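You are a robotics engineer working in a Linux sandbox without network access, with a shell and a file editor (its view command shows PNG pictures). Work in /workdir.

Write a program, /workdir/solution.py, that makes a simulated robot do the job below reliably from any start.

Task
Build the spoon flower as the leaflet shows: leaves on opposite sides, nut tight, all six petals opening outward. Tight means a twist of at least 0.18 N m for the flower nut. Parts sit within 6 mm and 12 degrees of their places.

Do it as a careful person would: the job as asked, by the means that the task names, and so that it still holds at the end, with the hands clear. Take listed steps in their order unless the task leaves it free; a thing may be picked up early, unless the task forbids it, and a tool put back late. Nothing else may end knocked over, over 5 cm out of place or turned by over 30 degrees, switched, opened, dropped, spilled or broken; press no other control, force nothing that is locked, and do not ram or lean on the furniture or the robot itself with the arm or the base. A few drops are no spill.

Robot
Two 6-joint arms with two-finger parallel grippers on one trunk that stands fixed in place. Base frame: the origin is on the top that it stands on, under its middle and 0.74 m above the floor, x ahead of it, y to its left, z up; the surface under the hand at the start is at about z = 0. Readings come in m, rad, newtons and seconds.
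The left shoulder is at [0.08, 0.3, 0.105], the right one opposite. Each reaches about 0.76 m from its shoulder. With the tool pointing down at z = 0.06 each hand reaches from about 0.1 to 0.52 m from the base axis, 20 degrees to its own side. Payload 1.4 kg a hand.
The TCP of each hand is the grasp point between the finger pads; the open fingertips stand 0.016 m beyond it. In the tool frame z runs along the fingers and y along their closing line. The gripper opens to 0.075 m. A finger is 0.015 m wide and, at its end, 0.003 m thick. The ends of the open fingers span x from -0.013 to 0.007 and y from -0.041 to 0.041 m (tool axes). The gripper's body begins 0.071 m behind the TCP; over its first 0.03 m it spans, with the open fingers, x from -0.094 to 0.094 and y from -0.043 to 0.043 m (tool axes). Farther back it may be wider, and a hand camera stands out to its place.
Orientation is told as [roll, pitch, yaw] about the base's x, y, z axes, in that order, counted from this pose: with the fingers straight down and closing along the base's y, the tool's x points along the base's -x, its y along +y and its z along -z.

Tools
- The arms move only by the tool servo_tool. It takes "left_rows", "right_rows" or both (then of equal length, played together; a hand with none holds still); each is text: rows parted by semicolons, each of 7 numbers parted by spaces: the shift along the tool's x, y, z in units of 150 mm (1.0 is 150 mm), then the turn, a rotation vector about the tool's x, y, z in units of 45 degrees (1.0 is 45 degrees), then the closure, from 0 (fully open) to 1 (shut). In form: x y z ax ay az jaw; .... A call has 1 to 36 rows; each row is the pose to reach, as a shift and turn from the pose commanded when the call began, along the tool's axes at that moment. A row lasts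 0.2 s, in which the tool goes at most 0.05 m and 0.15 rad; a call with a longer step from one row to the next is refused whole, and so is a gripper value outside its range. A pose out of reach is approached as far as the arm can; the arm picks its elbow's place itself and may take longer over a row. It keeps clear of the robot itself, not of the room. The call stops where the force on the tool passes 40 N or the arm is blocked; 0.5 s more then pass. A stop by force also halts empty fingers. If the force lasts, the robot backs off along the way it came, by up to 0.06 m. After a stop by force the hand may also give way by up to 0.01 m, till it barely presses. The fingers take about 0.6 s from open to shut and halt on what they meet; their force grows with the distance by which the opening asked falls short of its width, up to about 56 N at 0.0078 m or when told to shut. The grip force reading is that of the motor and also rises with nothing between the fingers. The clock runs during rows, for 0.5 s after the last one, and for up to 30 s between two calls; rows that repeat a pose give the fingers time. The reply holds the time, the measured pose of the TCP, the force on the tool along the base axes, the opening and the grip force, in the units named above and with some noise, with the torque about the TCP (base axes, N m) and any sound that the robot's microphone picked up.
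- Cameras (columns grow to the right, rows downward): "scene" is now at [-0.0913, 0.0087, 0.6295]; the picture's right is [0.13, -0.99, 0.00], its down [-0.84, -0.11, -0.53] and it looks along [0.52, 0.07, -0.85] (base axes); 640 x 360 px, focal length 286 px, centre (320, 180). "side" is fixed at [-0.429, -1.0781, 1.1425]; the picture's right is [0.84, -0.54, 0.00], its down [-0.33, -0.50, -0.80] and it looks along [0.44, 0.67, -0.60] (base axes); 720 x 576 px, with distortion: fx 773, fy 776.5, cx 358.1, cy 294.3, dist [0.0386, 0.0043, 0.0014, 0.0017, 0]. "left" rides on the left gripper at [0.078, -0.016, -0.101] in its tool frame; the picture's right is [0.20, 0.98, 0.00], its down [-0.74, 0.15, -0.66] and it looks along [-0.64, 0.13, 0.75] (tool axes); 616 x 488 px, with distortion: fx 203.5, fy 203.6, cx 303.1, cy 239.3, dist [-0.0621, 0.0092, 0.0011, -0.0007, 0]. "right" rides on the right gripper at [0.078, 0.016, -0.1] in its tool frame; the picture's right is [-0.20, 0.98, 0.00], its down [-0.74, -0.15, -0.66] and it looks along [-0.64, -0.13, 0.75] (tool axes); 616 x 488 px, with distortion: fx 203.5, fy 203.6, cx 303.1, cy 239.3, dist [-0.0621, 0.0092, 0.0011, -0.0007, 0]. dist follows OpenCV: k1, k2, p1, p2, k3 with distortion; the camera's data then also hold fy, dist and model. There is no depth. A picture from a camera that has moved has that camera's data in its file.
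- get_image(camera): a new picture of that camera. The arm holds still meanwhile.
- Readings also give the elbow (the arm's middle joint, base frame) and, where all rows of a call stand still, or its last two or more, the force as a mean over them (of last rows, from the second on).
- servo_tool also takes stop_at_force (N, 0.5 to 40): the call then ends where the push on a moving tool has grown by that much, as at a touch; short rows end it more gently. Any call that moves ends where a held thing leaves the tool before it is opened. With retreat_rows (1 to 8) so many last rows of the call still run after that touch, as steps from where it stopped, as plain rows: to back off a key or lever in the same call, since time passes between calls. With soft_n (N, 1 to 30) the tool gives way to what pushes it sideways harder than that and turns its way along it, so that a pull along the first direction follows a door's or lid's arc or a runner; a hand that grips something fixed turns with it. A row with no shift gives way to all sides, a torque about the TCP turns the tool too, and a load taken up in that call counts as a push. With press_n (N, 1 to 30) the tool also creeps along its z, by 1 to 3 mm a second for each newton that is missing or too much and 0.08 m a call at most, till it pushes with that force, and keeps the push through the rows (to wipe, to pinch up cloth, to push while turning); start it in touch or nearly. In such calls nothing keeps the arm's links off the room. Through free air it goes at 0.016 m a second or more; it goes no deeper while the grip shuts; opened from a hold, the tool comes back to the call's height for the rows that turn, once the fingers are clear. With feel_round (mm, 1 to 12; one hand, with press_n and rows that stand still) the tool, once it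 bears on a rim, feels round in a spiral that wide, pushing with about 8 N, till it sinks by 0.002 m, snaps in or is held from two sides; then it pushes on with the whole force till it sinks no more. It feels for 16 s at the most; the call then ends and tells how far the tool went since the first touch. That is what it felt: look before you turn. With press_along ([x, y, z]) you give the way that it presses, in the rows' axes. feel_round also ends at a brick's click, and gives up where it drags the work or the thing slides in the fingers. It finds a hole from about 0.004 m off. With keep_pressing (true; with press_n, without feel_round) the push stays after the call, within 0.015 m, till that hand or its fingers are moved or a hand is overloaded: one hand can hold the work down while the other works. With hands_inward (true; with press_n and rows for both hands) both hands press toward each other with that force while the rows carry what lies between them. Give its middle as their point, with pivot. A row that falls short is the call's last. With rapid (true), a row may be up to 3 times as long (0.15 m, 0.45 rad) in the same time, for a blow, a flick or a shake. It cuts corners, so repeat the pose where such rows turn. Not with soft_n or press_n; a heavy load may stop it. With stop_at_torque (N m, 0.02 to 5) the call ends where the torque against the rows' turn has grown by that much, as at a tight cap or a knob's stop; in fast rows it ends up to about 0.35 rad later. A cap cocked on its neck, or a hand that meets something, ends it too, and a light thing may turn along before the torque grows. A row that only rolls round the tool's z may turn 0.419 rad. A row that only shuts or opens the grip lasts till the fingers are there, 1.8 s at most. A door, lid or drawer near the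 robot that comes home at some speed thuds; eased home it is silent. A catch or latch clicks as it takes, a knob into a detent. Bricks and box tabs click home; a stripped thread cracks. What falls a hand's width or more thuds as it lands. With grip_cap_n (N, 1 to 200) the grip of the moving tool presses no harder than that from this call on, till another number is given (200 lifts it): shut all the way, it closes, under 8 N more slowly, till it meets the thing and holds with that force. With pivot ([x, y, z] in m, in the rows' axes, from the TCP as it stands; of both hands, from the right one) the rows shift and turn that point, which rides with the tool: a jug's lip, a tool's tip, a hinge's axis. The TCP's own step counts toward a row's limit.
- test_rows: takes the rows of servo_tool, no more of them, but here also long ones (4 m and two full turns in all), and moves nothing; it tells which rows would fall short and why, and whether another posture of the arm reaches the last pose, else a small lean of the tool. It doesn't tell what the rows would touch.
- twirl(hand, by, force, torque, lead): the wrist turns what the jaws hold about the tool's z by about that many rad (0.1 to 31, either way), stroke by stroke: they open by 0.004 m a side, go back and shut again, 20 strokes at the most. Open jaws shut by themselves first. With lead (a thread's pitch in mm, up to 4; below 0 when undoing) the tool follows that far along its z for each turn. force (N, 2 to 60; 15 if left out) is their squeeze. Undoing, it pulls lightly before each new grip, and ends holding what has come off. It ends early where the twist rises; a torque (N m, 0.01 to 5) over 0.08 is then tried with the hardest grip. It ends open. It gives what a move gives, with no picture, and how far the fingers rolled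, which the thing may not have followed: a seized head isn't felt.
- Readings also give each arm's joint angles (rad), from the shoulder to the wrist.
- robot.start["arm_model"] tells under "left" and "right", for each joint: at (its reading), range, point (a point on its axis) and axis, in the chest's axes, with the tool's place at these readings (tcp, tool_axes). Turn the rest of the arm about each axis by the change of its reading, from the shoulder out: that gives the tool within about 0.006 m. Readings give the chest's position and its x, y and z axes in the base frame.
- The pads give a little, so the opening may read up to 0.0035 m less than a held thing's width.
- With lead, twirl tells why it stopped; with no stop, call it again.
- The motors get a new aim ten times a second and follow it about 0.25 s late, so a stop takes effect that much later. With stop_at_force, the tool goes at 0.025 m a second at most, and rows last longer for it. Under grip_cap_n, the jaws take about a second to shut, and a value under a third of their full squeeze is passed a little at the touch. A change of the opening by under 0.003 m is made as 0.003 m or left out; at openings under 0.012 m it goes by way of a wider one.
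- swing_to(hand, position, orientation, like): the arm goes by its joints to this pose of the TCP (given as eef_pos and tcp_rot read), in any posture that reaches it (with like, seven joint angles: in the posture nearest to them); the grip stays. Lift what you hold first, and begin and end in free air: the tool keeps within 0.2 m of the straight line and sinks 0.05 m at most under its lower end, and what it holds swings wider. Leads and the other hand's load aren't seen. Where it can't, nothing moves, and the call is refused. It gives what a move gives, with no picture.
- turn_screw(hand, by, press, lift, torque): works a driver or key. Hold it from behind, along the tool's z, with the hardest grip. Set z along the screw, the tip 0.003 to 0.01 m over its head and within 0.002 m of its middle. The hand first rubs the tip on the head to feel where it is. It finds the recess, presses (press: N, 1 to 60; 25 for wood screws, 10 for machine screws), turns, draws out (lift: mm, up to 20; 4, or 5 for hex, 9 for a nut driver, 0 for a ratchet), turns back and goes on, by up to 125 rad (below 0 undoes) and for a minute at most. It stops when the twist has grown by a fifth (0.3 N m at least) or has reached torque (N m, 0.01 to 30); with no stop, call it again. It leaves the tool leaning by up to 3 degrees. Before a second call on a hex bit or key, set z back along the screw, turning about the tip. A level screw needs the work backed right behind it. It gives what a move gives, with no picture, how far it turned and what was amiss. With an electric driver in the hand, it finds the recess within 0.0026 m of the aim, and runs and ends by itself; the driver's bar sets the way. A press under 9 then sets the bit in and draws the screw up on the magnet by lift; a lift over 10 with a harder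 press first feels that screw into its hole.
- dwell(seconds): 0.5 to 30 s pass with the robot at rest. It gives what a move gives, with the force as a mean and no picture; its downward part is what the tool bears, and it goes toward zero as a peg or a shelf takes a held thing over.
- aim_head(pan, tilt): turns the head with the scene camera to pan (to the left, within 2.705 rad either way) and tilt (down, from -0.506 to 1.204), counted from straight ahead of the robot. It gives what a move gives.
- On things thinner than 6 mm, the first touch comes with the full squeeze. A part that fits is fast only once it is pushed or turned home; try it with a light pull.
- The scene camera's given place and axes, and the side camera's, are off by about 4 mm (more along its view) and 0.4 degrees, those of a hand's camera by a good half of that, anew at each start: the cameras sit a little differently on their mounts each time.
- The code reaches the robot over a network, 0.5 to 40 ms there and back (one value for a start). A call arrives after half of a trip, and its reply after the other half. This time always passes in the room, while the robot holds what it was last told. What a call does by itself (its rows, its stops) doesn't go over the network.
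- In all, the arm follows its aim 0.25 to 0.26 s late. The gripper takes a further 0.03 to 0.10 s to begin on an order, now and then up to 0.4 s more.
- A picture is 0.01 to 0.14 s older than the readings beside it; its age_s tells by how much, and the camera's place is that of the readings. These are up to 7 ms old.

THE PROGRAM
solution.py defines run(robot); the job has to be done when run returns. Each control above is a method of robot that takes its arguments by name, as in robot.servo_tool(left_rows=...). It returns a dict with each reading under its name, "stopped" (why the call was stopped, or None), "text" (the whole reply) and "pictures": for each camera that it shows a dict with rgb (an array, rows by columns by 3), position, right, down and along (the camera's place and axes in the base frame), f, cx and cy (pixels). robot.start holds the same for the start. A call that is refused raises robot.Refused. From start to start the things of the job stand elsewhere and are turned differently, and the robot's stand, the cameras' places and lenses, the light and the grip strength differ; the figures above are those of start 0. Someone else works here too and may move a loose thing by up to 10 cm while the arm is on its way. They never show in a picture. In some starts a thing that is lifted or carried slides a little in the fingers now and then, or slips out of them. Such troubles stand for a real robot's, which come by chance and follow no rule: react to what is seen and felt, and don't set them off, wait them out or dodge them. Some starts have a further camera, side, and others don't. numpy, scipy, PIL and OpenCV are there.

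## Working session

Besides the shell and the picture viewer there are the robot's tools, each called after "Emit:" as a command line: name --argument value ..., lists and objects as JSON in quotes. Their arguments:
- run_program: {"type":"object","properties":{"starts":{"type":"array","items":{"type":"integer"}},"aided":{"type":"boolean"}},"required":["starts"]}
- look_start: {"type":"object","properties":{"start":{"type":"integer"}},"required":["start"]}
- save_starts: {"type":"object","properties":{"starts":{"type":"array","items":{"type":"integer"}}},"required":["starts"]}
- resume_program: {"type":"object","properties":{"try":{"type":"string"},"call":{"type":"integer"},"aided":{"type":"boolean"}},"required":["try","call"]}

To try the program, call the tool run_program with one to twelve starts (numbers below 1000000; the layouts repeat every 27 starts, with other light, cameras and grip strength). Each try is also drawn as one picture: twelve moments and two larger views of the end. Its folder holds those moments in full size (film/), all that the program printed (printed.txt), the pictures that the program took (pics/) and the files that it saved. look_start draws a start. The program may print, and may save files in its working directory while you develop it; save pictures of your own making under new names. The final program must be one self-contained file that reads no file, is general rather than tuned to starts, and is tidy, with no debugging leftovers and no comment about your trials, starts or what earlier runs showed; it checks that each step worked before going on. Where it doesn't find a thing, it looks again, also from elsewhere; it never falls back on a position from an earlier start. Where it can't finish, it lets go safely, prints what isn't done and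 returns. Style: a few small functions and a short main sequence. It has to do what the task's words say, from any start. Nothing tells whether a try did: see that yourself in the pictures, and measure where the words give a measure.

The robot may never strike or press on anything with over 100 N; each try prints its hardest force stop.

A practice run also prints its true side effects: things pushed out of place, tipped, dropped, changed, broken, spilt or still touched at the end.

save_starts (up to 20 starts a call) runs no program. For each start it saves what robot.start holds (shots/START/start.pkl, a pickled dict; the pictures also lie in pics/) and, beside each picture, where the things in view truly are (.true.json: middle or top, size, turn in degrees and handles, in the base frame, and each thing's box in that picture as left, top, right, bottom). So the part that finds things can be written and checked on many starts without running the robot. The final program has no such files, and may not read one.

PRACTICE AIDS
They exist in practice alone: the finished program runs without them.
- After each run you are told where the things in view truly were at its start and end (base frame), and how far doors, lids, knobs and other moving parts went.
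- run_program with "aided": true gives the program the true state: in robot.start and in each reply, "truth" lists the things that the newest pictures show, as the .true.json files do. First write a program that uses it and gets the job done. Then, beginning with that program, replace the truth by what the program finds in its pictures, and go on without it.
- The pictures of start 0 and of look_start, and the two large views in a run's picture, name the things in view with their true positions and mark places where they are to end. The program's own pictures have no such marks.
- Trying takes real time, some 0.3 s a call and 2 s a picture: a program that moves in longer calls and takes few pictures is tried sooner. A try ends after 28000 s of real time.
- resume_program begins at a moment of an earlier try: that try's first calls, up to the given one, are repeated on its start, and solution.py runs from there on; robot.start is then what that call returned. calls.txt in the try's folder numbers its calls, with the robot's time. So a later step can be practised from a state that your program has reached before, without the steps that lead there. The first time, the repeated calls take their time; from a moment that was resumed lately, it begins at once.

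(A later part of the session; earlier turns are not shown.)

```bash
cd /workdir; cat src/l_mount.py
```

```text
# ---------------------------------------------------------------- mounting parts

STEM_TOP, SOCKET_TOP = 189 * MM, 170 * MM
TURNS = {"sleeve": 18, "leaf": 1, "holder": 6, "disc": 18, "nut": 18, "petal": 1}    # in how many ways each part fits
NUT_RUN, STROKE = 7 * MM, 90 * DEG     # how far the nut runs down the thread, and how far one stroke turns it
TWEAKS = (shift(*np.r_[np.zeros((1, 3)), ring(1.2 * MM, 0, 6), ring(2 * MM, 0, 4, 0.5)].T)
          @ turn("z", np.array([0, 4, -4, 8, -8, 12, -12, 2, -2, 6, -6]) * DEG))
NUT_TILT = 30 * DEG                    # of the hand that turns it
TWIST = 0.25                           # N m; 0.18 counts as tight


def at_height(world, T, height):
    """The same poses at that height over the stand's foot."""
    return shift(z=world.stand.T[2, 3] + height - T[..., 2, 3]) @ T


def rim_of(world, kind, seat):
    """The pose in which a part first meets the stem or its socket."""
    return at_height(world, seat, SOCKET_TOP if kind == "petal" else STEM_TOP)


def release_gap(kind, width):
    return width + (SPARE / 2 if kind == "petal" else SPARE)


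def room_to_mount(world, space, kind, seats, poses, width):
    """The clearance with which the hand can bring the part to each seat in each grasp, and let go."""
    low = at_height(world, seats, np.maximum(seats[:, 2, 3] - world.stand.T[2, 3], 0.145))[:, None]
    above, gap = shift(z=12 * MM) @ rim_of(world, kind, seats)[:, None], release_gap(kind, width)
    stations = [(low @ poses, gap), (above @ poses, width)] + [(low @ poses @ shift(z=-back), gap) for back in (LIFT / 3, LIFT)]
    return room_along(space, stations)


def wishes_for(world, kind, seats):
    """The families of grasps in which a part can be mounted on one of these seats."""
    space = world.space(world.left, alone=True)
    rooms = [room_to_mount(world, space, kind, seats, choice.poses, choice.width).max(0) for choice in grasps(kind)]
    least = np.clip(np.concatenate(rooms).max() - 1.5 * MM, LEAST, 1.5 * MM)
    wishes = [choice.rated(room, least) for choice, room in zip(grasps(kind), rooms)]
    return [wanted for wanted in wishes if len(wanted.poses)]


def choose_sides(world):
    """Takes another pair of the stem's flats for the leaves if the arm cannot bring them to the leaflet's pair."""
    def merit(angle):
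        seats = world.seat(LEAF) @ turn("z", np.array([[angle], [angle + np.pi]]))
        return min(2 * MM, *[max([from_above("leaf", 20, wanted).best for wanted in wishes_for(world, "leaf", seat)] + [-1])
                             for seat in seats])

    world.stand.T = world.stand.T @ turn("z", max([0, 60 * DEG, -60 * DEG], key=merit))


def register(world, view, spot, screens):
    """Shifts the view so that it shows the flower around that spot where it is known to be."""
    def merit(start):
        met = shifted_edges(view, view.project(apply(start, points)), normals, reach)[1]
        return met.sum() - (norm(start - stand.T) / (2 * MM)) ** 2

    stand, ray = world.stand, spot - view.eye
    piece, reach = stand.shape.near(apply(inv(stand.T), spot)[0], 0.05), max(6, round(view.f[0] * 7 * MM / norm(ray)))
    points, normals = outline(piece, stand.T, view, screens)
    T = max(shift(*np.outer(unit(ray), np.arange(-6, 6.1, 1.5) * MM)) @ stand.T, key=merit)
    T, met = fit(piece, T, [view], [2.5 * MM] * 3 + [1e-5] * 3, (reach, 3, 2, 2, 1.5), screens, loose=0)
    view.T = stand.T @ inv(T) @ view.T
    return met.mean()


def lookout_posts(world, part, spot):
    """Poses of the right hand from which it sees, across the left camera's view, the spot where the part is to go in."""
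    left, right = world.arms
    camera, (count, size) = left.pose @ left.mount(), (2, 8 * MM) if part.kind == "petal" else (1, 0.03)
    plain, wary, posts = world.space(right), world.space(right), []
    hand = carry(shift(z=-5 * MM) @ left.pose, np.r_[guarded_balls("left", left.gap), part.load()[::5]] + [0, 0, 0, 8 * MM])
    wary.guarded = np.r_[wary.guarded, hand, np.c_[np.linspace(spot, camera[:3, 3], 12), np.zeros(12)]]
    hidden = count > 1 and not (unhidden(plain, spot, camera[:3, 3], size) and in_sight(left, camera[None], spot, MM))
    eyes = [] if hidden else [camera[:3, 3]]
    for _ in range(count):
        best, risky = (viewpoint(space, spot, eyes, (0, 0.85), size) for space in (wary, plain))
        T = (best if best[0] < 3 * risky[0] else risky)[1]
        if T is not None:
            posts.append(T)
            eyes.append((T @ right.mount())[:3, 3])
    return posts


def measure(world, part, posts):
    """Finds the held part's pose against the flower in the same pictures, and from it how the hand holds it."""
    left, right = world.arms
    views = [world.look(left)]
    for post in posts:
        with contextlib.suppress(Blocked):
            if norm(right.pose - post) > 0.1:
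                world.follow(right, right.joints(post))
            views.append(world.look(right))
    posts.reverse()
    pad, T, hand = left.pose @ PAD, left.pose @ part.hold, (hand_solids(left.gap), left.pose)
    seen = [register(world, view, T[:3, 3], [hand, (part.shape.solids, T)]) for view in views]
    options = dict(screens=[hand, (world.stand.shape.solids, world.stand.T)], loose=0.25 * MM, frame=pad)
    fine, turns = (5, 4, 3, 2, 2, 1.5, 1.5), np.array([0.01, 2 if part.kind == "petal" else 0.01, 0.01]) * DEG
    T, met = fit(part.shape, T, views, np.r_[[2 * MM] * 3, turns], fine, **options)
    if met.mean() < 0.57:       # it may have slid, swung or rocked between the pads
        spread = np.r_[4 * MM, 2 * MM, 4 * MM, turns + [0, 4 * DEG, 0]]
        fits = [best_fit(part.shape, swung(T, pad, (-24, -13, -6, 0, 6, 13, 24)), views, spread, (12, 7) + fine, **options)]
        if part.kind == "petal":
            fits.append(search(part.shape, T, views, np.repeat([1.2 * MM, 2.5 * DEG], 3), fine[1:], **options))
        slid = max(fits, key=lambda each: each[1].mean())
        T, met = slid if slid[1].mean() > met.mean() + 0.035 else (T, met)
    if max(seen) < 0.3 or met.mean() < 0.3:
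        raise Failed(f"the {part.kind} and the flower are not seen where they should be")
    if part.kind == "petal":    # what counts is where its tang is
        T = fit(part.shape.near(0, 22 * MM), T, views, [MM] * 3 + [1e-4] * 3, fine[-4:], options["screens"], 0.1 * MM)[0]
    change, part.hold = untwist(inv(T) @ left.pose @ part.hold), inv(left.pose) @ T
    if norm(change[3:]) > 9 * DEG:
        raise Failed(f"the {part.kind} has swung in the grip")
    return T


def enter(world, part, seat):
    """Lines the held part up over the stem or its socket, by sight, and starts it in."""
    def hand(height):
        return shift(z=height * MM) @ aim @ inv(part.hold)

    arm = world.left
    aim = rim = rim_of(world, part.kind, seat)
    arm.settle(hand(10))
    posts = lookout_posts(world, part, rim[:3, 3] + [0, 0, 5 * MM])
    measure(world, part, posts)
    for offset in np.r_[np.zeros((2, 3)), ring(1.3 * MM, 0, 4), ring(2 * MM, 0, 4, np.pi / 4)]:
        aim = rim @ shift(*offset)
        for _ in range(4):
            arm.settle(hand(4), 0.4 * MM, 4)
            if norm((measure(world, part, posts) - aim)[:2, 3]) < 0.8 * MM:
                break
        for start, depth in (4, -1.5), (-1.5, -3.5):
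            arm.glide(hand(start), hand(depth), 1.1 * MM)
            arm.press(hand(depth), aim[:3, 3], 1.5)
            x, y, z = (measure(world, part, posts) - rim)[:3, 3]
            if z < -2.3 * MM and np.hypot(x, y) < 3.2 * MM:
                return
            if z > -0.6 * MM:
                break
        arm.glide(arm.pose, shift(z=6 * MM - z) @ arm.pose, 3 * MM)
    raise Failed(f"the {part.kind} does not go in")


def lower(world, part, seat):
    """Takes the started part down as far as the hand has room. Where it catches, it is pressed, then shifted and twisted."""
    def hand(height):
        return shift(z=height) @ way[count - 1] @ tweak @ inv(part.hold)

    def left():
        return (arm.pose - hand(0))[2, 3]

    arm, gap = world.left, release_gap(part.kind, part.width)
    way = shift(z=np.arange((arm.pose @ part.hold - seat)[2, 3].clip(0), -1.5 * MM, -0.5 * MM)) @ seat
    poses = way @ inv(part.hold)
    room = room_along(world.space(arm, alone=True), [(poses, gap), (poses @ BACK, gap)])
    count = max(1, np.logical_and.accumulate((room > 2 * MM) | (way[:, 2, 3] > 0.145)).sum())
    world.make_room(arm, np.r_[poses[:count], poses[:count] @ BACK])
    for number, tweak in enumerate(TWEAKS):
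        if number:
            arm.glide(arm.pose, hand(left() + 3 * MM), 2 * MM)
        before = np.inf
        while 2.5 * MM < left() < before - 1.5 * MM:
            before = left()
            arm.glide(hand(before), hand(max(before - 7 * MM, 0)), 1.5 * MM)
            if left() > max(before - 3 * MM, 2.5 * MM):
                arm.press(hand(left() - MM), (arm.pose @ part.hold)[:3, 3], 2)
        if left() < 4.5 * MM:
            return
    raise Failed(f"the {part.kind} sticks")


def confirm(world, step, seat):
    """Looks whether the part of a step sits at that seat, if in doubt again from elsewhere, and notes what is seen."""
    kind, stand, views = STEPS[step][0], world.stand, []
    shape, middle = SHAPES[kind], apply(seat, SHAPES[kind].middle)[0]
    for _ in range(2):
        world.record(step, seat)
        fresh = look_closer(world, middle, 2, (0.15, 0.75), 0.035, views)
        world.record(step, None)
        for view in fresh:
            register(world, view, middle, [(shape.solids, seat)])
        views += fresh
        T, met = search(shape, seat, views, [0.5 * MM, 0.5 * MM, MM, 2 * DEG, 2 * DEG, 5 * DEG], (5, 5, 4, 3, 2, 2, 1.5),
                        [(stand.shape.solids, stand.T)])
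        if met.mean() > 0.4 and norm((T - seat)[:3, 3]) < 3.5 * MM:
            world.record(step, T if kind in BOWLS else seat @ turn("z", heading((inv(seat) @ T)[:3, 0])))
            return True
    return False


def bring(world, part, seats):
    """Takes the held part, from above and from outside, over the seat that suits the hand best, and returns that seat."""
    arm, kind, grasp = world.left, part.kind, inv(part.hold)
    space = world.space(arm, alone=True)
    room = room_to_mount(world, space, kind, seats, grasp, part.width)[:, 0]
    if room.max() < LEAST:
        raise Failed(f"the {kind} cannot be mounted as the hand holds it")
    seat = seats[(np.minimum(room, 5 * MM) - abs(arm.joints(seats @ grasp)[:, 4:]).sum(1) * MM).argmax()]
    way = rim_of(world, kind, seat) @ shift(*np.linspace([0, 0, 12], [18 * (kind == "petal"), 0, 36], 7).T * MM) @ grasp
    way = way[:max(1, np.logical_and.accumulate(room_along(space, [(way, part.width)]) > 1.5 * MM).sum())]
    world.make_room(arm, way)
    world.move(arm, way[-1])
    arm.glide(way[-1], way[0], 5 * MM)
    return seat


def mount(world, step):
    """Fetches the part of a step and puts it on the flower."""
    kind, arm = STEPS[step][0], world.left
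    seats = world.seat(step) @ turn("z", np.arange(TURNS[kind]) * 2 * np.pi / TURNS[kind])
    part = fetch(world, kind, wishes_for(world, kind, seats))
    if world.right.gap > 0.035:         # narrow, it can look on from nearer by
        world.open(world.right, 0.02)
    for attempt in range(3):
        if attempt or kind == "petal":
            inspect(world, part)
        seat = bring(world, part, seats)
        try:
            enter(world, part, seat)
            lower(world, part, seat)
            break
        except Failed:
            rise = (rim_of(world, kind, seat) - arm.pose @ part.hold)[2, 3] + 20 * MM
            arm.glide(arm.pose, shift(z=max(rise, 10 * MM)) @ arm.pose, 3 * MM)
            check_hold(arm, part)
            if attempt == 2:
                raise
    pose = arm.pose
    world.parts.remove(part)
    arm.grip(release_gap(kind, part.width))
    arm.glide(pose, pose @ BACK, 5 * MM)
    if not confirm(world, step, seat):
        raise Failed(f"the {kind} is not in its place")


def firm_stroke(arm, path, force):
    """Turns the nut in small steps, the first ones with open fingers, and returns the greatest twist that it met.
    That shows in how much more the last joint lags behind its command than in free air."""
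    lags, most = [], 0
    with contextlib.suppress(Failed):
        for q in path:
            if len(lags) == 4:
                arm.grip(0, force)
            arm.send([q] * 3)
            lags.append(abs(q[5] - arm.q[5]))
            if len(lags) > 5:
                most = max(most, (np.mean(lags[-2:]) - np.mean(lags[1:4])) * STIFFNESS[5] / np.cos(NUT_TILT))
            if most > TWIST:
                break
    return most


def tighten(world):
    """Runs the nut down with a light grip, stroke by stroke, and then twists it tight with a firmer one."""
    def hand(angle, sunk):
        return seat @ shift(z=-sunk) @ turn("z", start - angle) @ shift(z=19 * MM) @ pointing(0, NUT_TILT) @ inv(PAD)

    def swing(angle):
        reached = wrap(heading(hand(0, 0)[:3, 1]) - heading(arm.pose[:3, 1]))
        arm.wiggle(arm.joints(hand(np.linspace(reached, angle, 12), sunk)), fade=0)

    arm, seat, gap = world.left, world.seat(NUT), grasps("nut")[0].width + SPARE
    start = heading(apply(inv(seat), SHOULDER["left"])[0]) + np.pi + STROKE / 2
    world.open(arm, gap)
    world.park(world.right)
    world.move(arm, hand(STROKE / 2, 0) @ BACK)
    arm.glide(hand(STROKE / 2, 0) @ BACK, hand(STROKE / 2, 0), 4 * MM)
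    snug, twist_met, force = False, 0, 30
    for stroke in range(45):
        sunk = min(stroke * 0.3 * MM, NUT_RUN - MM)
        swing(0)
        arm.settle(hand(0, sunk), 1.2 * MM)
        angles = np.linspace(0, STROKE, 31)[1:]
        path = arm.joints(hand(angles, sunk + MM * angles / STROKE))
        if snug:
            twist_met = firm_stroke(arm, path, force)
            snug, force = twist_met > 0.1, force + 7 * (twist_met > 0.1)
        else:
            arm.grip(0, 20)
            try:
                arm.send(path[1::2], stop_at_torque=0.11)
            except Failed:
                snug = True
        arm.grip(gap)
        if twist_met > 0.9 * TWIST:
            break
    swing(STROKE / 2)
    arm.glide(hand(STROKE / 2, sunk), hand(STROKE / 2, sunk) @ BACK, 5 * MM)
    world.tight = twist_met > 0.9 * TWIST and confirm(world, NUT, shift(z=-NUT_RUN) @ seat)
    holder = world.stand.T @ world.built[HOLDER]
    if not world.tight:
        world.record(NUT, seat)
        raise Failed("the nut has not come tight on its seat")
    if not confirm(world, HOLDER, holder):
        world.record(HOLDER, holder)
```

```bash
cd /workdir; cat src/j_survey.py; cat src/c_shapes.py
```

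```text
# ---------------------------------------------------------------- looking over the bench

def bench_end(view):
    """The y of the bench's left end."""
    cells = grid((-0.05, 0.5), (-0.2, 1.1), (0, 0), 4 * MM)[:, :, 0]
    pixels = view.project(cells)
    tone, shown = sample(tones(view), pixels), view.shows(pixels)
    usual = np.median(tone[shown & (abs(cells) < 0.2).all(-1)], 0)
    bare = shown & (abs(tone - usual) < [0.55, 0.1, 0.15]).all(-1)
    label = cv2.connectedComponents(bare.astype(np.uint8))[1]
    bare &= np.bincount(label.ravel())[label] > 400
    return cells[0, np.flatnonzero(bare.sum(0) > 8)[-1], 1]


def wake(world):
    """Lifts both hands and finds the bench's end, which the left arm may hide in any one picture."""
    world.robot.aim_head(pan=0.4, tilt=1.05)
    views = [world.look()]
    for arm in world.arms:
        if abs(arm.q[0]) > 0.4:         # turned aside, it may reach past the bench, so it first draws in
            arm.travel(np.r_[arm.q[0], np.array([-15, 107, 85]) * DEG, arm.q[4:]])
        arm.travel(FOLDED + [arm.q[0].clip(-0.4, 0.4), 0, 0, 0, 0, 0])
    views.append(world.look())
    world.left.travel(FOLDED - [0.4, 0, 0, 0, 0, 0])
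    world.end = max(bench_end(view) for view in views + [world.look()])


def outlooks(arm, points, distances, rises):
    """Random hand poses in reach, and their cameras, that look down on one of the points from those distances and slopes."""
    def draw(low, high):
        return RNG.uniform(low, high, 30000)

    camera = (shift(*RNG.choice(points, 30000).T) @ turn("z", draw(-np.pi, np.pi)) @ turn("y", np.arccos(-draw(*rises)))
              @ shift(z=-np.exp(draw(*np.log(distances)))) @ turn("z", draw(-np.pi, np.pi))
              @ turn("x", draw(-0.3, 0.7)) @ turn("y", draw(-0.7, 0.7)))
    camera = camera[slack(arm.joints(camera @ inv(arm.mount()))) > 0.12]
    return camera @ inv(arm.mount()), camera


def in_sight(arm, cameras, targets, margin):
    """Which targets lie in the picture of each camera pose, by that margin beside the arm's own hand."""
    P = apply(inv(cameras), targets)
    shown = (abs(P[..., :2]) + 2 * margin < [1.3, 1.05] * P[..., 2:]).all(-1)
    for solid in hand_solids(arm.gap):
        shown[shown] = ~solid.hides(arm.mount()[:3, 3], apply(arm.mount(), P[shown]), margin)
    return shown


def lookouts(world, arm, targets, count, covered, height):
    """Hand poses that show the targets from near by, above all those that are little covered so far."""
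    hand, camera = outlooks(arm, targets, (height - 0.07, 0.42), (0.7, 1))
    q, eye = arm.joints(hand), camera[:, :3, 3]
    good = np.flatnonzero((camera[:, 2, 2] < -0.55) & (abs(eye[:, 2] - height) < 0.09) & (hand[:, 2, 3] > height - 0.11))[:2500]
    good = good[world.space(arm, alone=True).clearance(q[good], arm.gap) > 15 * MM]
    q, hand, eye = q[good], hand[good], eye[good, None]
    worth = in_sight(arm, camera[good], targets, 5 * MM) * eye[..., 2] / np.maximum(norm(targets - eye, axis=-1), height) ** 5
    chosen = []
    for _ in range(count if len(good) else 0):
        best = np.log(20 + covered + worth).sum(1).argmax()
        chosen.append(best)
        covered += worth[best]
        worth[norm(eye - eye[best], axis=(1, 2)) < 0.08] *= 0.2
    return hand[sorted(chosen, key=lambda i: q[i, 5])]


def tour(world, counts, height, used=()):
    """So many pictures of the work place by each hand's camera, from about that height, to add to those already used."""
    targets = grid((0.02, 0.62), (world.end - 0.76, world.end), (0, 0), 0.05).reshape(-1, 3)
    targets = targets[cKDTree(world.clutter).query(targets)[0] > 0.02]
    views, covered = [], np.zeros(len(targets))
    for view in used:
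        covered += view.shows(view.project(targets)) * view.eye[2] / np.maximum(norm(targets - view.eye, axis=1), height) ** 5
    for arm, count in zip((world.right, world.left), counts):
        for T in lookouts(world, arm, targets, count, covered, height):
            with contextlib.suppress(Failed):
                world.move(arm, T)
                views.append(world.look(arm))
        world.park(arm)
    return views


def high_tour(world):
    """A tour on which the hands keep above all that may stand on the bench."""
    for arm in world.arms:
        world.park(arm)
    world.unseen = taken_up(2, world.stand.shape.points[:, 2].max() + 6 * MM)
    return tour(world, (10, 13), 0.27)


def unhidden(space, point, eyes, size):
    """From which of these eyes no other thing hides one of that size at the point."""
    sight = point + unit(eyes - point)[..., None, :] * np.arange(size, 0.09 + size, 2 * MM)[:, None]
    return space.tree.query(sight)[0].min(-1) > 3 * MM


def viewpoint(space, point, eyes, rises, size):
    """The hand pose from which the camera adds most to what these eyes tell of a thing of that size at the point.
    It looks down at a slope between the rises. Returns the doubt that is left and the pose."""
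    def told(eye):
        ray = unit(point - eye)
        return (np.eye(3) - ray[:, :, None] * ray[:, None]) / np.maximum(norm(point - eye, axis=1), 0.1 + size)[:, None, None] ** 2

    arm = space.arm
    hand, camera = outlooks(arm, [point], (0.09 + size, 0.5), rises)
    good = in_sight(arm, camera, point, 20 * MM)[:, 0]
    hand, eye = hand[good], camera[good, :3, 3]
    doubt = np.trace(inv(told(np.reshape(eyes, (-1, 3))).sum(0) + told(eye) + 5 * np.eye(3)), axis1=1, axis2=2)
    for some in np.array_split(np.argsort(doubt), 1 + len(doubt) // 100):
        some = some[unhidden(space, point, eye[some], size)]
        for i in some[space.clearance(arm.joints(hand[some]), arm.gap) > 10 * MM]:
            if apart(np.c_[np.linspace(point, eye[i], 60), np.zeros(60)], space.other) > 3 * MM:
                return doubt[i], hand[i]
    return np.inf, None


def look_closer(world, point, count, rises, size, used=()):
    """Near pictures of a point from different sides, and from others than those already used."""
    views = []
    for _ in range(count):
        eyes = [view.eye for view in [*used, *views]]
        doubt, T, arm = min(((*viewpoint(world.space(arm, alone=True), point, eyes, rises, size), arm) for arm in world.arms),
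                            key=first)
        with contextlib.suppress(Failed):
            if T is not None:
                world.move(arm, T)
                if apart(np.c_[np.linspace(point, (T @ arm.mount())[:3, 3], 30), np.full(30, size)], world.space(arm).other) < 0:
                    world.park(arm.other)
                views.append(world.look(arm))
    return views


def find_fixtures(world, views):
    """Finds the stand and the boards, and by them the errors of the arms. The boards are much alike, so both ways are tried."""
    def score(kind, T):
        return np.concatenate([evidence(SHAPES[kind], T, view, 2)[2] for view in views]).mean()

    votes, poses, trials = Votes(views, world.end), [], []
    for kind in FIXTURES:
        places = [p for p in votes.peaks(kind, 8) if all(norm(p[:2] - T[:2, 3]) > 0.1 for T in poses)]
        T, merit = max((guess(votes, kind, 0, p, yaw) for p in places for yaw in (0, np.pi / 2)),
                       key=lambda each: each[1], default=(None, 0))
        if merit < 0.15:
            raise Failed(f"the {kind} is not in sight")
        poses.append(T)
    for reaches in (50, 40, 30, 24, 18), (24, 18):
        things = [Part(kind, T) for kind, T in zip(FIXTURES, poses)]
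        calibrate(world, views, things, reaches + (12, 8, 4, 3, 2))
        for thing in things:
            thing.score, thing.T = max(((score(thing.kind, T), T) for T in thing.T @ turn("z", [0, np.pi])), key=first)
        trials.append(things)
        poses = [things[k].T for k in (0, 2, 1)]
    things = max(trials, key=lambda things: sum(thing.score for thing in things))
    calibrate(world, views, things, (18, 12, 8, 6, 4, 3, 2, 2))
    if min(score(thing.kind, thing.T) for thing in things) < (0.3 if world.built else 0.42):      # parts hide the stem
        raise Failed("the pictures of the stand and the boards do not agree")
    return things


def missing(world, kind):
    return sum(STEPS[step][0] == kind for step in world.to_do()) - len(world.loose(kind))


def find_parts(world, votes, kind, places, earlier):
    """Adds the missing parts of a kind that lie at these places or where they were seen earlier.
    Doubtful ones are looked at again from near by."""
    def is_new(part, others):
        alike = [apply(p.T, p.shape.skin) for p in others if p.kind == "stand" or KINDS[p.kind][0] == KINDS[kind][0]]
        skin = apply(part.T, part.shape.skin)
        return (cKDTree(np.vstack(alike)).query(skin)[0] < 4 * MM).mean() < 0.35 and skin[:, 2].mean() > 0 > skin[:, 2].min() - 0.03

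    def by_score(parts):
        return sorted(parts, key=lambda part: -part.score)

    def away(place, parts):
        return all(norm(place - part.middle) > 0.025 for part in parts if part.kind == kind)

    found = []
    guesses = [examine(votes, kind, part.middle, [part.T]) for part in earlier if part.kind == kind and away(part.middle, world.parts)]
    guesses += [examine(votes, kind, place) for place in places if away(place, world.parts + votes.checked)]
    for part in by_score(guesses):
        if sum(each.score > 0.52 for each in found) < missing(world, kind) and part.score > 0.28 and is_new(part, world.parts + found):
            if part.score < 0.62:
                for view in look_closer(world, part.middle, 2, (0.55, 1), 0.04):
                    votes.add(view)
                part = examine(votes, kind, part.middle, [part.T], 3)
                if part.score < 0.36:
                    votes.checked.append(part)
            if all(norm(part.middle - each.middle) > 0.01 for each in found):
                found.append(part)
    for part in by_score(found):
        if missing(world, kind) and part.score > 0.42 and is_new(part, world.parts):
            world.parts.append(part)


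def find_loose(world, votes, earlier):
    """Finds the parts for the steps that are left. While some are missing, it looks from further places."""
    for attempt in range(3):
        views = tour(world, (3, 8), 0.19, votes.views)
        calibrate(world, votes.views + views, world.parts, (12, 10, 8, 6, 4, 3, 2))
        for view in views:
            votes.add(view)
        for kind in "holder", "petal", "leaf", "sleeve", "disc", "nut":
            if missing(world, kind):
                find_parts(world, votes, kind, votes.peaks(kind, 2 * len(world.loose(kind)) + 2 * missing(world, kind) + 6 + 6 * attempt), earlier)
        if missing(world, "petal"):
            find_parts(world, votes, "petal", votes.tiles(), [])
        if len(world.parts) == len(FIXTURES) + len(world.to_do()):
            break


def flats(stand, views):
    """How far the stem's flats are turned in the stand's frame, by the steps in tone across the stem."""
    turns, cells = np.arange(-30, 30) * DEG, grid((0, 0), (-7 * MM, 7 * MM), (0.135, 0.166), 0.1 * MM)[0]
    merit = np.zeros(len(turns))
    for view in views:
        eye = apply(inv(stand), view.eye)[0]
        strip = sample(tones(view), view.project(apply(stand @ turn("z", heading(eye)), cells)))
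        step = np.sqrt(np.median(norm(np.gradient(ndimage.uniform_filter1d(strip, 30, 1), axis=0), axis=-1), 1))
        step -= ndimage.gaussian_filter1d(step, 8)
        angles = wrap(turns - heading(eye), np.pi / 3)[:, None] + np.array([-90, -30, 30, 90]) * DEG
        corners = np.sin(angles) / (1 / (4.65 * MM) - np.cos(angles) / norm(eye[:2]))
        alone = np.minimum(np.diff(corners, prepend=-1), np.diff(corners, append=1)).clip(max=MM) / (2 * MM) + 0.5
        shifts = np.linspace(-MM, MM, 21)[:, None, None]
        merit += (alone * np.interp(corners + shifts, cells[:, 0, 1], step)).sum(-1).max(0)
    return turns[merit.argmax()]


def by_leaves(stand, votes):
    """How far the stand is turned in its frame, by where the pictures show its leaves."""
    turns, skin = np.arange(-180, 180, 2) * DEG, stand.shape.skin
    blades = skin[(norm(skin[:, :2], axis=1) > 0.035) & (abs(skin[:, 2] - 0.1) < 0.055)][::20]
    points = apply(stand.T @ turn("z", turns), blades)
    seen = [vote(view, points, view.colours) for view in votes.views]
    return turns[sum(weight * (label == list(COLOURS).index("green")) for label, weight in seen).sum(1).argmax()]


def level(part):
    """Takes a part that seems nearly to lie as it would on level ground to do just that."""
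    up = turn("y", pitch_of(part) * DEG)[2, :3]
    lean = np.cross(up, part.T[2, :3])
    if norm(lean) * np.ptp(part.shape.points, axis=0).max() < 4 * MM:
        part.T = part.T @ shift(*part.shape.middle) @ twist(np.r_[0, 0, 0, lean]) @ shift(*-part.shape.middle)


def survey(world):
    """Looks over the bench and finds the stand, the loose parts and all that is in the way."""
    stand, known, views = world.stand, world.stand.T, high_tour(world)
    things = find_fixtures(world, views)
    votes = Votes(views, world.end)
    world.end = votes.bench_end()
    stand.T = shift(*things[0].T[:2, 3]) @ turn("z", heading(stand.T[:3, 0]))
    if LEAF in world.built and norm(stand.T - known) > 5 * MM:
        stand.T = stand.T @ turn("z", by_leaves(stand, votes))
    earlier, world.parts = world.parts, [stand] + things[1:]
    world.clutter = clutter(views, world.parts, world.end)
    votes.discount(world.clutter)
    world.unseen = [[(-2, -2, 0), (2, 2, 0.045)]]       # till the loose parts are known, the hands keep above them
    find_loose(world, votes, earlier)
    near = look_closer(world, apply(stand.T, [0, 0, 0.16])[0], 4, (0.1, 0.6), 0.035 if HOLDER in world.built else 0.012)
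    world.unseen = []
    calibrate(world, votes.views + near, world.parts, (12, 10, 8, 6, 4, 3, 2, 2, 1.5))
    for part in world.parts[len(FIXTURES):]:
        level(part)
    yaw = heading(stand.T[:3, 0])
    if LEAF not in world.built:
        yaw = wrap(yaw + flats(stand.T, near) + np.pi / 2, np.pi / 3) - np.pi / 2
    stand.T = shift(*stand.T[:3, 3]) @ turn("z", yaw)
    if LEAF in world.built and (abs(untwist(inv(known) @ stand.T)) < np.repeat([3 * MM, 10 * DEG], 3)).all():
        stand.T = known
    world.clutter = clutter(views, world.parts, world.end)
# ---------------------------------------------------------------- shapes, in millimetres

def thin(points, pitch):
    return points[np.unique(np.round(points / pitch), axis=0, return_index=True)[1]]


class Solid:
    """A convex body with points along its edges."""

    def __init__(self, points, pitch=2.0):
        self.points = np.asarray(points, float) * MM
        hull = ConvexHull(self.points)
        self.planes = np.unique(hull.equations.round(7), axis=0)
        rows = []
        for a, (corners, neighbours) in enumerate(zip(hull.simplices, hull.neighbors)):
            for k, b in enumerate(neighbours):
                if a < b and hull.equations[a, :3] @ hull.equations[b, :3] < 0.99999:
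                    p, q = self.points[np.delete(corners, k)]
                    if np.cross(*hull.equations[[a, b], :3]) @ (q - p) < 0:
                        p, q = q, p
                    n = max(1, round(norm(q - p) / (pitch * MM)))
                    rows += [(p + (q - p) * (i + 0.5) / n, unit(q - p), *hull.equations[[a, b], :3]) for i in range(n)]
        self.edges = np.array(rows)

    def skin(self, pitch=2.5 * MM):
        """Points all over the surface."""
        points = []
        for corners in self.points[ConvexHull(self.points).simplices]:
            n = int(norm(corners - np.roll(corners, 1, 0), axis=1).max() / pitch) + 1
            points.append(np.array([(i, j, n - i - j) for i in range(n + 1) for j in range(n + 1 - i)]) / n @ corners)
        return thin(np.vstack(points), pitch)

    def placed(self, T):
        solid = copy.copy(self)
        solid.points, solid.planes = apply(T, self.points), self.planes @ inv(T)
        return solid

    def hides(self, eye, points, margin):
        """Which of the points lie behind this body, grown by the margin."""
        height = self.planes[:, :3] @ eye + self.planes[:, 3] - margin
        rate = (points - eye) @ self.planes[:, :3].T
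        with np.errstate(divide="ignore", invalid="ignore"):
            t = -height / rate
        return np.where(rate < 0, t, 0).max(1) < np.where(rate >= 0, t, 1).min(1).clip(max=1)


def box(x, y, z):
    return np.array(list(itertools.product(x, y, z)), float)


def ring(radius, z, n=24, phase=0.0):
    angle = phase + np.arange(n) * 2 * np.pi / n
    return np.c_[radius * np.cos(angle), radius * np.sin(angle), np.full(n, z)]


def drum(radius, low, high, n=24, phase=0.0):
    return np.r_[ring(radius, low, n, phase), ring(radius, high, n, phase)]


FINGER = np.array([(6.5, 0, 16), (-8.5, 0, 16), (6.5, 3, 16), (-8.5, 3, 16), (6.5, 0, -70), (6.5, 23, -70),
                   (-85, 0, -70), (-85, 23, -70)], float)
PALM = Solid(box((-105, 5), (-45, 45), (-110, -68)), 20)
WRIST = Solid(drum(31, -200, -105, 12) - [44, 0, 0], 20)


@functools.lru_cache(64)
def hand_solids(gap):
    finger = FINGER + [0, gap / 2 / MM, 0]
    return [Solid(finger, 20), Solid(finger * [1, -1, 1], 20), PALM, WRIST]


class Shape:
    """A thing: convex solids and the rims of the holes in their tops."""

    def __init__(self, solids, rims=()):
        self.solids = [Solid(points) for points in solids]
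        self.points = np.vstack([s.points for s in self.solids])
        lids = [Solid(np.r_[rim, rim - [0, 0, 10]], 1.5).edges for rim in rims]
        self.middle = (self.points.min(0) + self.points.max(0)) / 2
        self.skin = np.vstack([s.skin() for s in self.solids])
        self.edges = np.vstack([s.edges for s in self.solids] + [e[(abs(e[:, 1, 2]) < 0.5) & (e[:, 0, 2] > e[:, 0, 2].mean())]
                                                                 for e in lids])

    def joined(self, other, T):
        """The same with another shape on it in that pose."""
        both = copy.copy(self)
        edges = other.edges @ T[:3, :3].T + np.outer([1, 0, 0, 0], T[:3, 3])
        both.solids, both.edges = self.solids + [solid.placed(T) for solid in other.solids], np.r_[self.edges, edges]
        both.points, both.skin = np.r_[self.points, apply(T, other.points)], np.r_[self.skin, apply(T, other.skin)]
        return both

    def near(self, point, radius):
        """The same with only the edges around that point."""
        piece = copy.copy(self)
        piece.edges = self.edges[norm(self.edges[:, 0] - point, axis=1) < radius]
        return piece


def bar(p, q, width, thickness):
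    """A bar between two points (x, z)."""
    across = unit(np.array([q[1] - p[1], 0, p[0] - q[0]])) * thickness / 2
    return [np.array([x, y, z]) + side * across for x, z in (p, q) for y in (-width / 2, width / 2) for side in (-1, 1)]


def bowl(frame, length, width, egg):
    """A spoon's bowl with its rim in the frame's x-y plane."""
    x, y, _ = ring(1, 0, 36).T
    rim = np.c_[x * length / 2, y * width / 2 * (1 - egg * x), 0 * x]
    return apply(frame, np.vstack([rim * k - [0, 0, 8.3 * (1 - k ** 2.2)] for k in (1, 0.85, 0.6, 0.25)]) * MM) / MM


def hexagon(radius, low, high):
    """A six-sided prism with a flat toward x."""
    return drum(radius, low, high, 6, np.pi / 6)


def six(points):
    return list(apply(turn("z", np.arange(6) * np.pi / 3), points))


BOWLS = {"leaf": shift(0.0593, 0, 0.0293) @ turn("y", -32 * DEG), "petal": shift(0.0238, 0, 0.0539) @ turn("y", -50.7 * DEG)}
PEGS = (-110, -55), (-110, 0), (-110, 55), (-50, 55), (20, 55), (100, -45), (100, 40)
SHAPES = {
    "stand": Shape([np.r_[drum(55, 0, 16, 48), ring(52, 20, 48)], hexagon(4.65, 20, 169), np.r_[drum(3.9, 169, 188), ring(3, 189)]]),
    "petal board": Shape([box((-135, 135), (-75, 75), (1.5, 9))]
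                         + [box((x - 3, x + 3), (y - 5, y + 5), (10, 22.5)) for x in (-105, -15, 75) for y in (-40, 40)]),
    "stem board": Shape([box((-140, 140), (-85, 85), (1.5, 9))] + [box((x - 12, x + 12), (23, 31), (10, 19.5)) for x in (-50, 20)]
                        + [drum(3.5, 10, 22, 12) + [x, y, 0] for x, y in PEGS]),
    "sleeve": Shape([drum(8, 0, 36)], [ring(5.2, 36)]),
    "leaf": Shape([hexagon(10.4, 0, 12), bar((9, 3.8), (33.5, 12.8), 6, 2), bowl(BOWLS["leaf"], 63.5, 35.7, 0.16)],
                  [ring(4.8, 12, 6, np.pi / 6)]),
    "holder": Shape([drum(26.8, 0, 4.4, 36), hexagon(12.5, 4, 18)] + six(box((17.8, 24.2), (-5.3, 5.3), (4.3, 18.3))),
                    [ring(4.8, 18, 6, np.pi / 6)]),
    "disc": Shape([drum(15, 0, 8, 36)], [ring(4.5, 8)]),
    "nut": Shape([drum(7.8, 0, 13), np.r_[drum(12.5, 14, 25), drum(11.5, 13, 26)]], [ring(4, 26)]),
    "petal": Shape([box((-1, 1), (-3.2, 3.2), (0, 24.8)), bar((0, 24.8), (7.3, 32.8), 6.2, 1.8), bowl(BOWLS["petal"], 57.7, 36.7, 0.14)]),
}
```

```bash
cd /workdir; ls runs/060_start136 | head -30; cat lg.sh; W=230 ./lg.sh 060_start136 1230 2000 | grep -v "^ *[0-9]* c[0-9]* v[0-9]*   " | head -70
```

```text
calls.txt
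end.pkl
enter0.pkl
enter1.pkl
enter10.pkl
enter11.pkl
enter12.pkl
enter2.pkl
enter3.pkl
enter4.pkl
enter5.pkl
enter6.pkl
enter7.pkl
enter8.pkl
enter9.pkl
fail1264.pkl
fail1436.pkl
fail1673.pkl
fail1982.pkl
fail2251.pkl
film
film.png
log.txt
mount0.pkl
mount1.pkl
mount10.pkl
mount11.pkl
mount12.pkl
mount13.pkl
mount2.pkl
#!/bin/bash
# lg.sh RUN fromcall tocall : compact log
grep -vE "closer|found|near|tour|firm" /workdir/runs/$1/log.txt | awk -v a=${2:-0} -v b=${3:-99999} '{c=substr($2,2)+0} c>=a && c<=b' | sed -E 's/true-seen/ts/; s/  */ /g; s/^ ?[0-9]+ //; s/\[([0-9]+ )+([0-9]+ [0-9]+)\] off/[\2]/; s/measure //; s/press 1.5/P/' | cut -c1-${W:-160}
c1232 v196 press 2 [ 0.7 0.3 -3.2]
c1235 v196 press 2 [ 0.7 0.4 -2. ]
c1235 v196 lowered [ 0.18 -0.06 -0.88 0.58 0.19 -0.03] [5.6 3.1]
c1245 v198 mounted 233
c1245 v198 MOUNT 11 petal
c1245 v198 better place left 1
c1245 v198 take left petal [490.53 482.52 10.44] tilt 4 rel 52 merit 4.4
c1262 v199 closed [71 71] gap 34.3 moved [-0.99 0.76 -0.91 0.53 0.12 -0.63] miss [-0.23 0. -0.25]
c1263 v199 STOP servo_tool stopped in row 6 (left hand): the held thing left the tool; the commanded pose is now the measured one {'left_contact_force': [-0.9, 0.1, -2.5], 'left_wrist_torque': [0.0, -0.03, -0.03], 'left_finger_for
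c1264 v199 FAILED in take the left arm stopped in row 6 (left hand): the held thing left the tool; the commanded pose is now the measured one ['take', '_ghook', 'glide', 'wiggle', '_shook', 'send'] [] []
c1337 v222 fixtures 37
c1406 v241 SURVEY stand [357.36 295.44 0.29] yaw -91 pe65/1/1 pe63/2/0 pe57/2/0 342
c1406 v241 MOUNT 11 petal
c1406 v241 better place left 6
c1406 v241 take left petal [489.75 483.24 10.05] tilt 33 rel 18 merit 2.0
c1424 v242 closed [66 65] gap 35.1 moved [-1.1 -1.2 -0.68 -1.53 0.1 1.28] miss [ 0.3 -0. 0.72]
c1425 v242 put left [ 256.88 -144.57 0.38]
c1435 v242 STOP servo_tool stopped in row 1 (left hand): the held thing left the tool; the commanded pose is now the measured one {'left_contact_force': [0.5, -0.2, 0.0], 'left_wrist_torque': [0.01, 0.04, -0.02], 'left_finger_forc
c1436 v242 FAILED in put the left arm stopped in row 1 (left hand): the held thing left the tool; the commanded pose is now the measured one ['put', '_ghook', 'glide', 'wiggle', '_shook', 'send'] [] []
c1515 v265 fixtures 45
c1574 v282 SURVEY stand [357.36 295.44 0.29] yaw -91 pe71/2/-0 pe67/1/1 pe64/2/1 327
c1574 v282 MOUNT 11 petal
c1574 v282 take right petal [ 212.63 -118.26 8.02] tilt 10 rel 120 merit 11.0
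c1587 v283 closed [62 62] gap 4.7 moved [ 0.14 0.34 0.17 -0.39 -0.03 0.13] miss [0.55 0. 0.88]
c1588 v283 hand over
c1588 v283 meeting 17 [ 282.59 -100.43 106.66] rel 67 0.007 0
c1605 v284 closed [58 58] gap 6.5 moved [ 1.57 -1.28 -1.84 -1.83 -0.72 0.34] miss [-0.7 0. 0.62]
c1621 v288 inspect [62 61 61 61 61 63 62 62 59] hold [-0. -0.1 -0.7 -2.7 -1.4 3.4] ts [-0.23 0.55 1.03] yaw 147.0/146 tilt 51/50.6 26
c1623 v288 enter [-35.54 -24.51 116.01 38.24 -45.29 5.39]
c1632 v291 [56 66] [-0.34 -0.48 9.02 -0.57 -0.04 0.27] hold [ 0.9 0.1 0.4 0. 0.7 -0. ] ts [ 0.02 0.12 -0.64] yaw -93.0/-93 tilt 1/0.6
c1638 v294 [60 56] [-0.21 -0.58 4.11 -0.4 0.03 0.39] hold [-0.1 0.1 0.3 0. 0.5 -0. ] ts [-0.8 0.28 -0.71] yaw -93.0/-92 tilt 1/0.4
c1641 v294 P [-0.4 0. -2.5]
c1646 v297 [63 65] [ 0.19 -0.41 -3.44 -0.05 -0.03 0.07] hold [-0.6 0.2 -0.2 0. -0.3 -0. ] ts [-0.61 -0.36 -0.19] yaw -94.0/-93 tilt 1/0.1
c1648 v297 lowered [ 0.31 -0.31 0.29 0.25 -0.22 -0.02] [0.8 1.6]
c1659 v299 mounted 146
c1659 v299 MOUNT 12 petal
c1659 v299 better place left 2
c1659 v299 take left petal [405.98 568.55 10.11] tilt 32 rel 25 merit -1.6
c1673 v300 FAILED in close_on the petal is not in the left hand as it should be ['close_on', 'check_hold'] [59 60] []
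c1673 v300 put left [369.49 -23.94 0.38]
c1755 v323 fixtures 19
c1814 v340 SURVEY stand [357.36 295.44 0.29] yaw -91 pe63/1/0 pe58/2/0 241
c1814 v340 MOUNT 12 petal
c1814 v340 better place right 1
c1814 v340 take right petal [341.44 -24.53 3.45] tilt 2 rel 56 merit 7.9
c1831 v341 closed [52 52] gap 34.3 moved [-0.25 0.45 -0.38 0.23 -0.01 -0.11] miss [-0.63 -0. -0.12]
c1832 v341 put right [251.49 -0.12 0.38]
c1839 v341 take left petal [244.3 -40.89 3.16] tilt 2 rel 60 merit 11.9
c1862 v342 closed [30 60] gap 34.3 moved [-2.19 0.16 -4.58 -0.08 -0.22 0.36] miss [-0.41 0. 0.98]
c1877 v346 inspect [62 48 62 63 62 62 62 47 62] hold [ 0.6 0.2 -0.9 -0.8 0.7 -0.4] ts [-1.11 0.61 0.56] yaw -58.0/-57 tilt 51/51.0 20
c1880 v346 enter [-10.42 -20.89 112.31 35.77 -31.32 -24.5 ]
c1889 v349 [57 64] [ 1.29 0.78 10.15 0.01 -0.5 0.01] hold [ 0.5 0.2 1.3 0. -0.5 0. ] ts [ 0.56 -1.11 -0.94] yaw 27.0/27 tilt 0/0.5
c1897 v352 [63 59] [ 0.82 0.36 3.98 -0.05 -0.16 -0. ] hold [-0.9 0.5 0.2 -0. -0.2 -0. ] ts [ 0.6 -1.66 -0.65] yaw 27.0/27 tilt 0/0.2
c1905 v355 [62 63] [-1.02 -0.52 4.26 -0. 0.16 0.1 ] hold [ 0.2 -1. -0.1 0. 0.3 -0. ] ts [ 0.64 -1.14 -0.81] yaw 27.0/27 tilt 0/0.2
c1913 v358 [64 61] [-0.11 0.88 4.55 -0.02 -0.24 -0.17] hold [-0.2 1.4 0.2 0. -0.1 -0. ] ts [ 0.68 -1.6 -1.25] yaw 27.0/27 tilt 0/0.2
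c1921 v361 [61 60] [-0.39 -0.26 2.74 -0. 0.08 0.1 ] hold [ 0.1 -0.7 -0.2 0. 0. -0. ] ts [ 0.26 -1.63 -0.32] yaw 27.0/27 tilt 0/0.1
c1924 v361 P [0. 0.5 0.3]
c1928 v364 [63 60] [-0.22 -0.16 -0.36 0.27 0.19 0.14] hold [-0.6 -0.8 -0.6 -0. 0.1 -0. ] ts [ 0.01 -0.69 -1.19] yaw 27.0/27 tilt 0/0.3
c1937 v367 [61 54] [ 0.69 -0.07 3.95 -0.08 -0.34 0.07] hold [ 0.6 -0. 0.6 0. -0.2 -0. ] ts [-0.35 -1.2 -0.69] yaw 27.0/27 tilt 0/0.4
c1940 v367 P [-0.1 0.2 0.2]
c1944 v370 [60 57] [ 0.29 1.73 -1.97 -0.07 -0.17 -0.05] hold [ 0.4 1.6 0.4 0. -0.2 -0. ] ts [ 0.7 -1.64 0.3 ] yaw 27.0/27 tilt 0/0.2
c1947 v370 P [-0.2 1. -1.8]
c1951 v373 [56 55] [ 0.24 0.9 -4.92 0.21 0.18 0.13] hold [-0.4 -0.3 -0.1 -0. 0. -0. ] ts [ 0.11 -1.86 -0.63] yaw 27.0/27 tilt 1/0.3
c1953 v373 lowered [ 0.13 0.17 0.41 0.04 -0.13 0.08] [0.8 1.6]
c1963 v375 mounted 200
c1963 v375 MOUNT 13 petal
c1963 v375 better place left 1
c1963 v375 take left petal [464.07 605.66 -1.11] tilt 3 rel 42 merit -15.7
c1982 v376 FAILED in close_on the petal is not in the left hand as it should be ['close_on', 'check_hold'] [75 75] []
```

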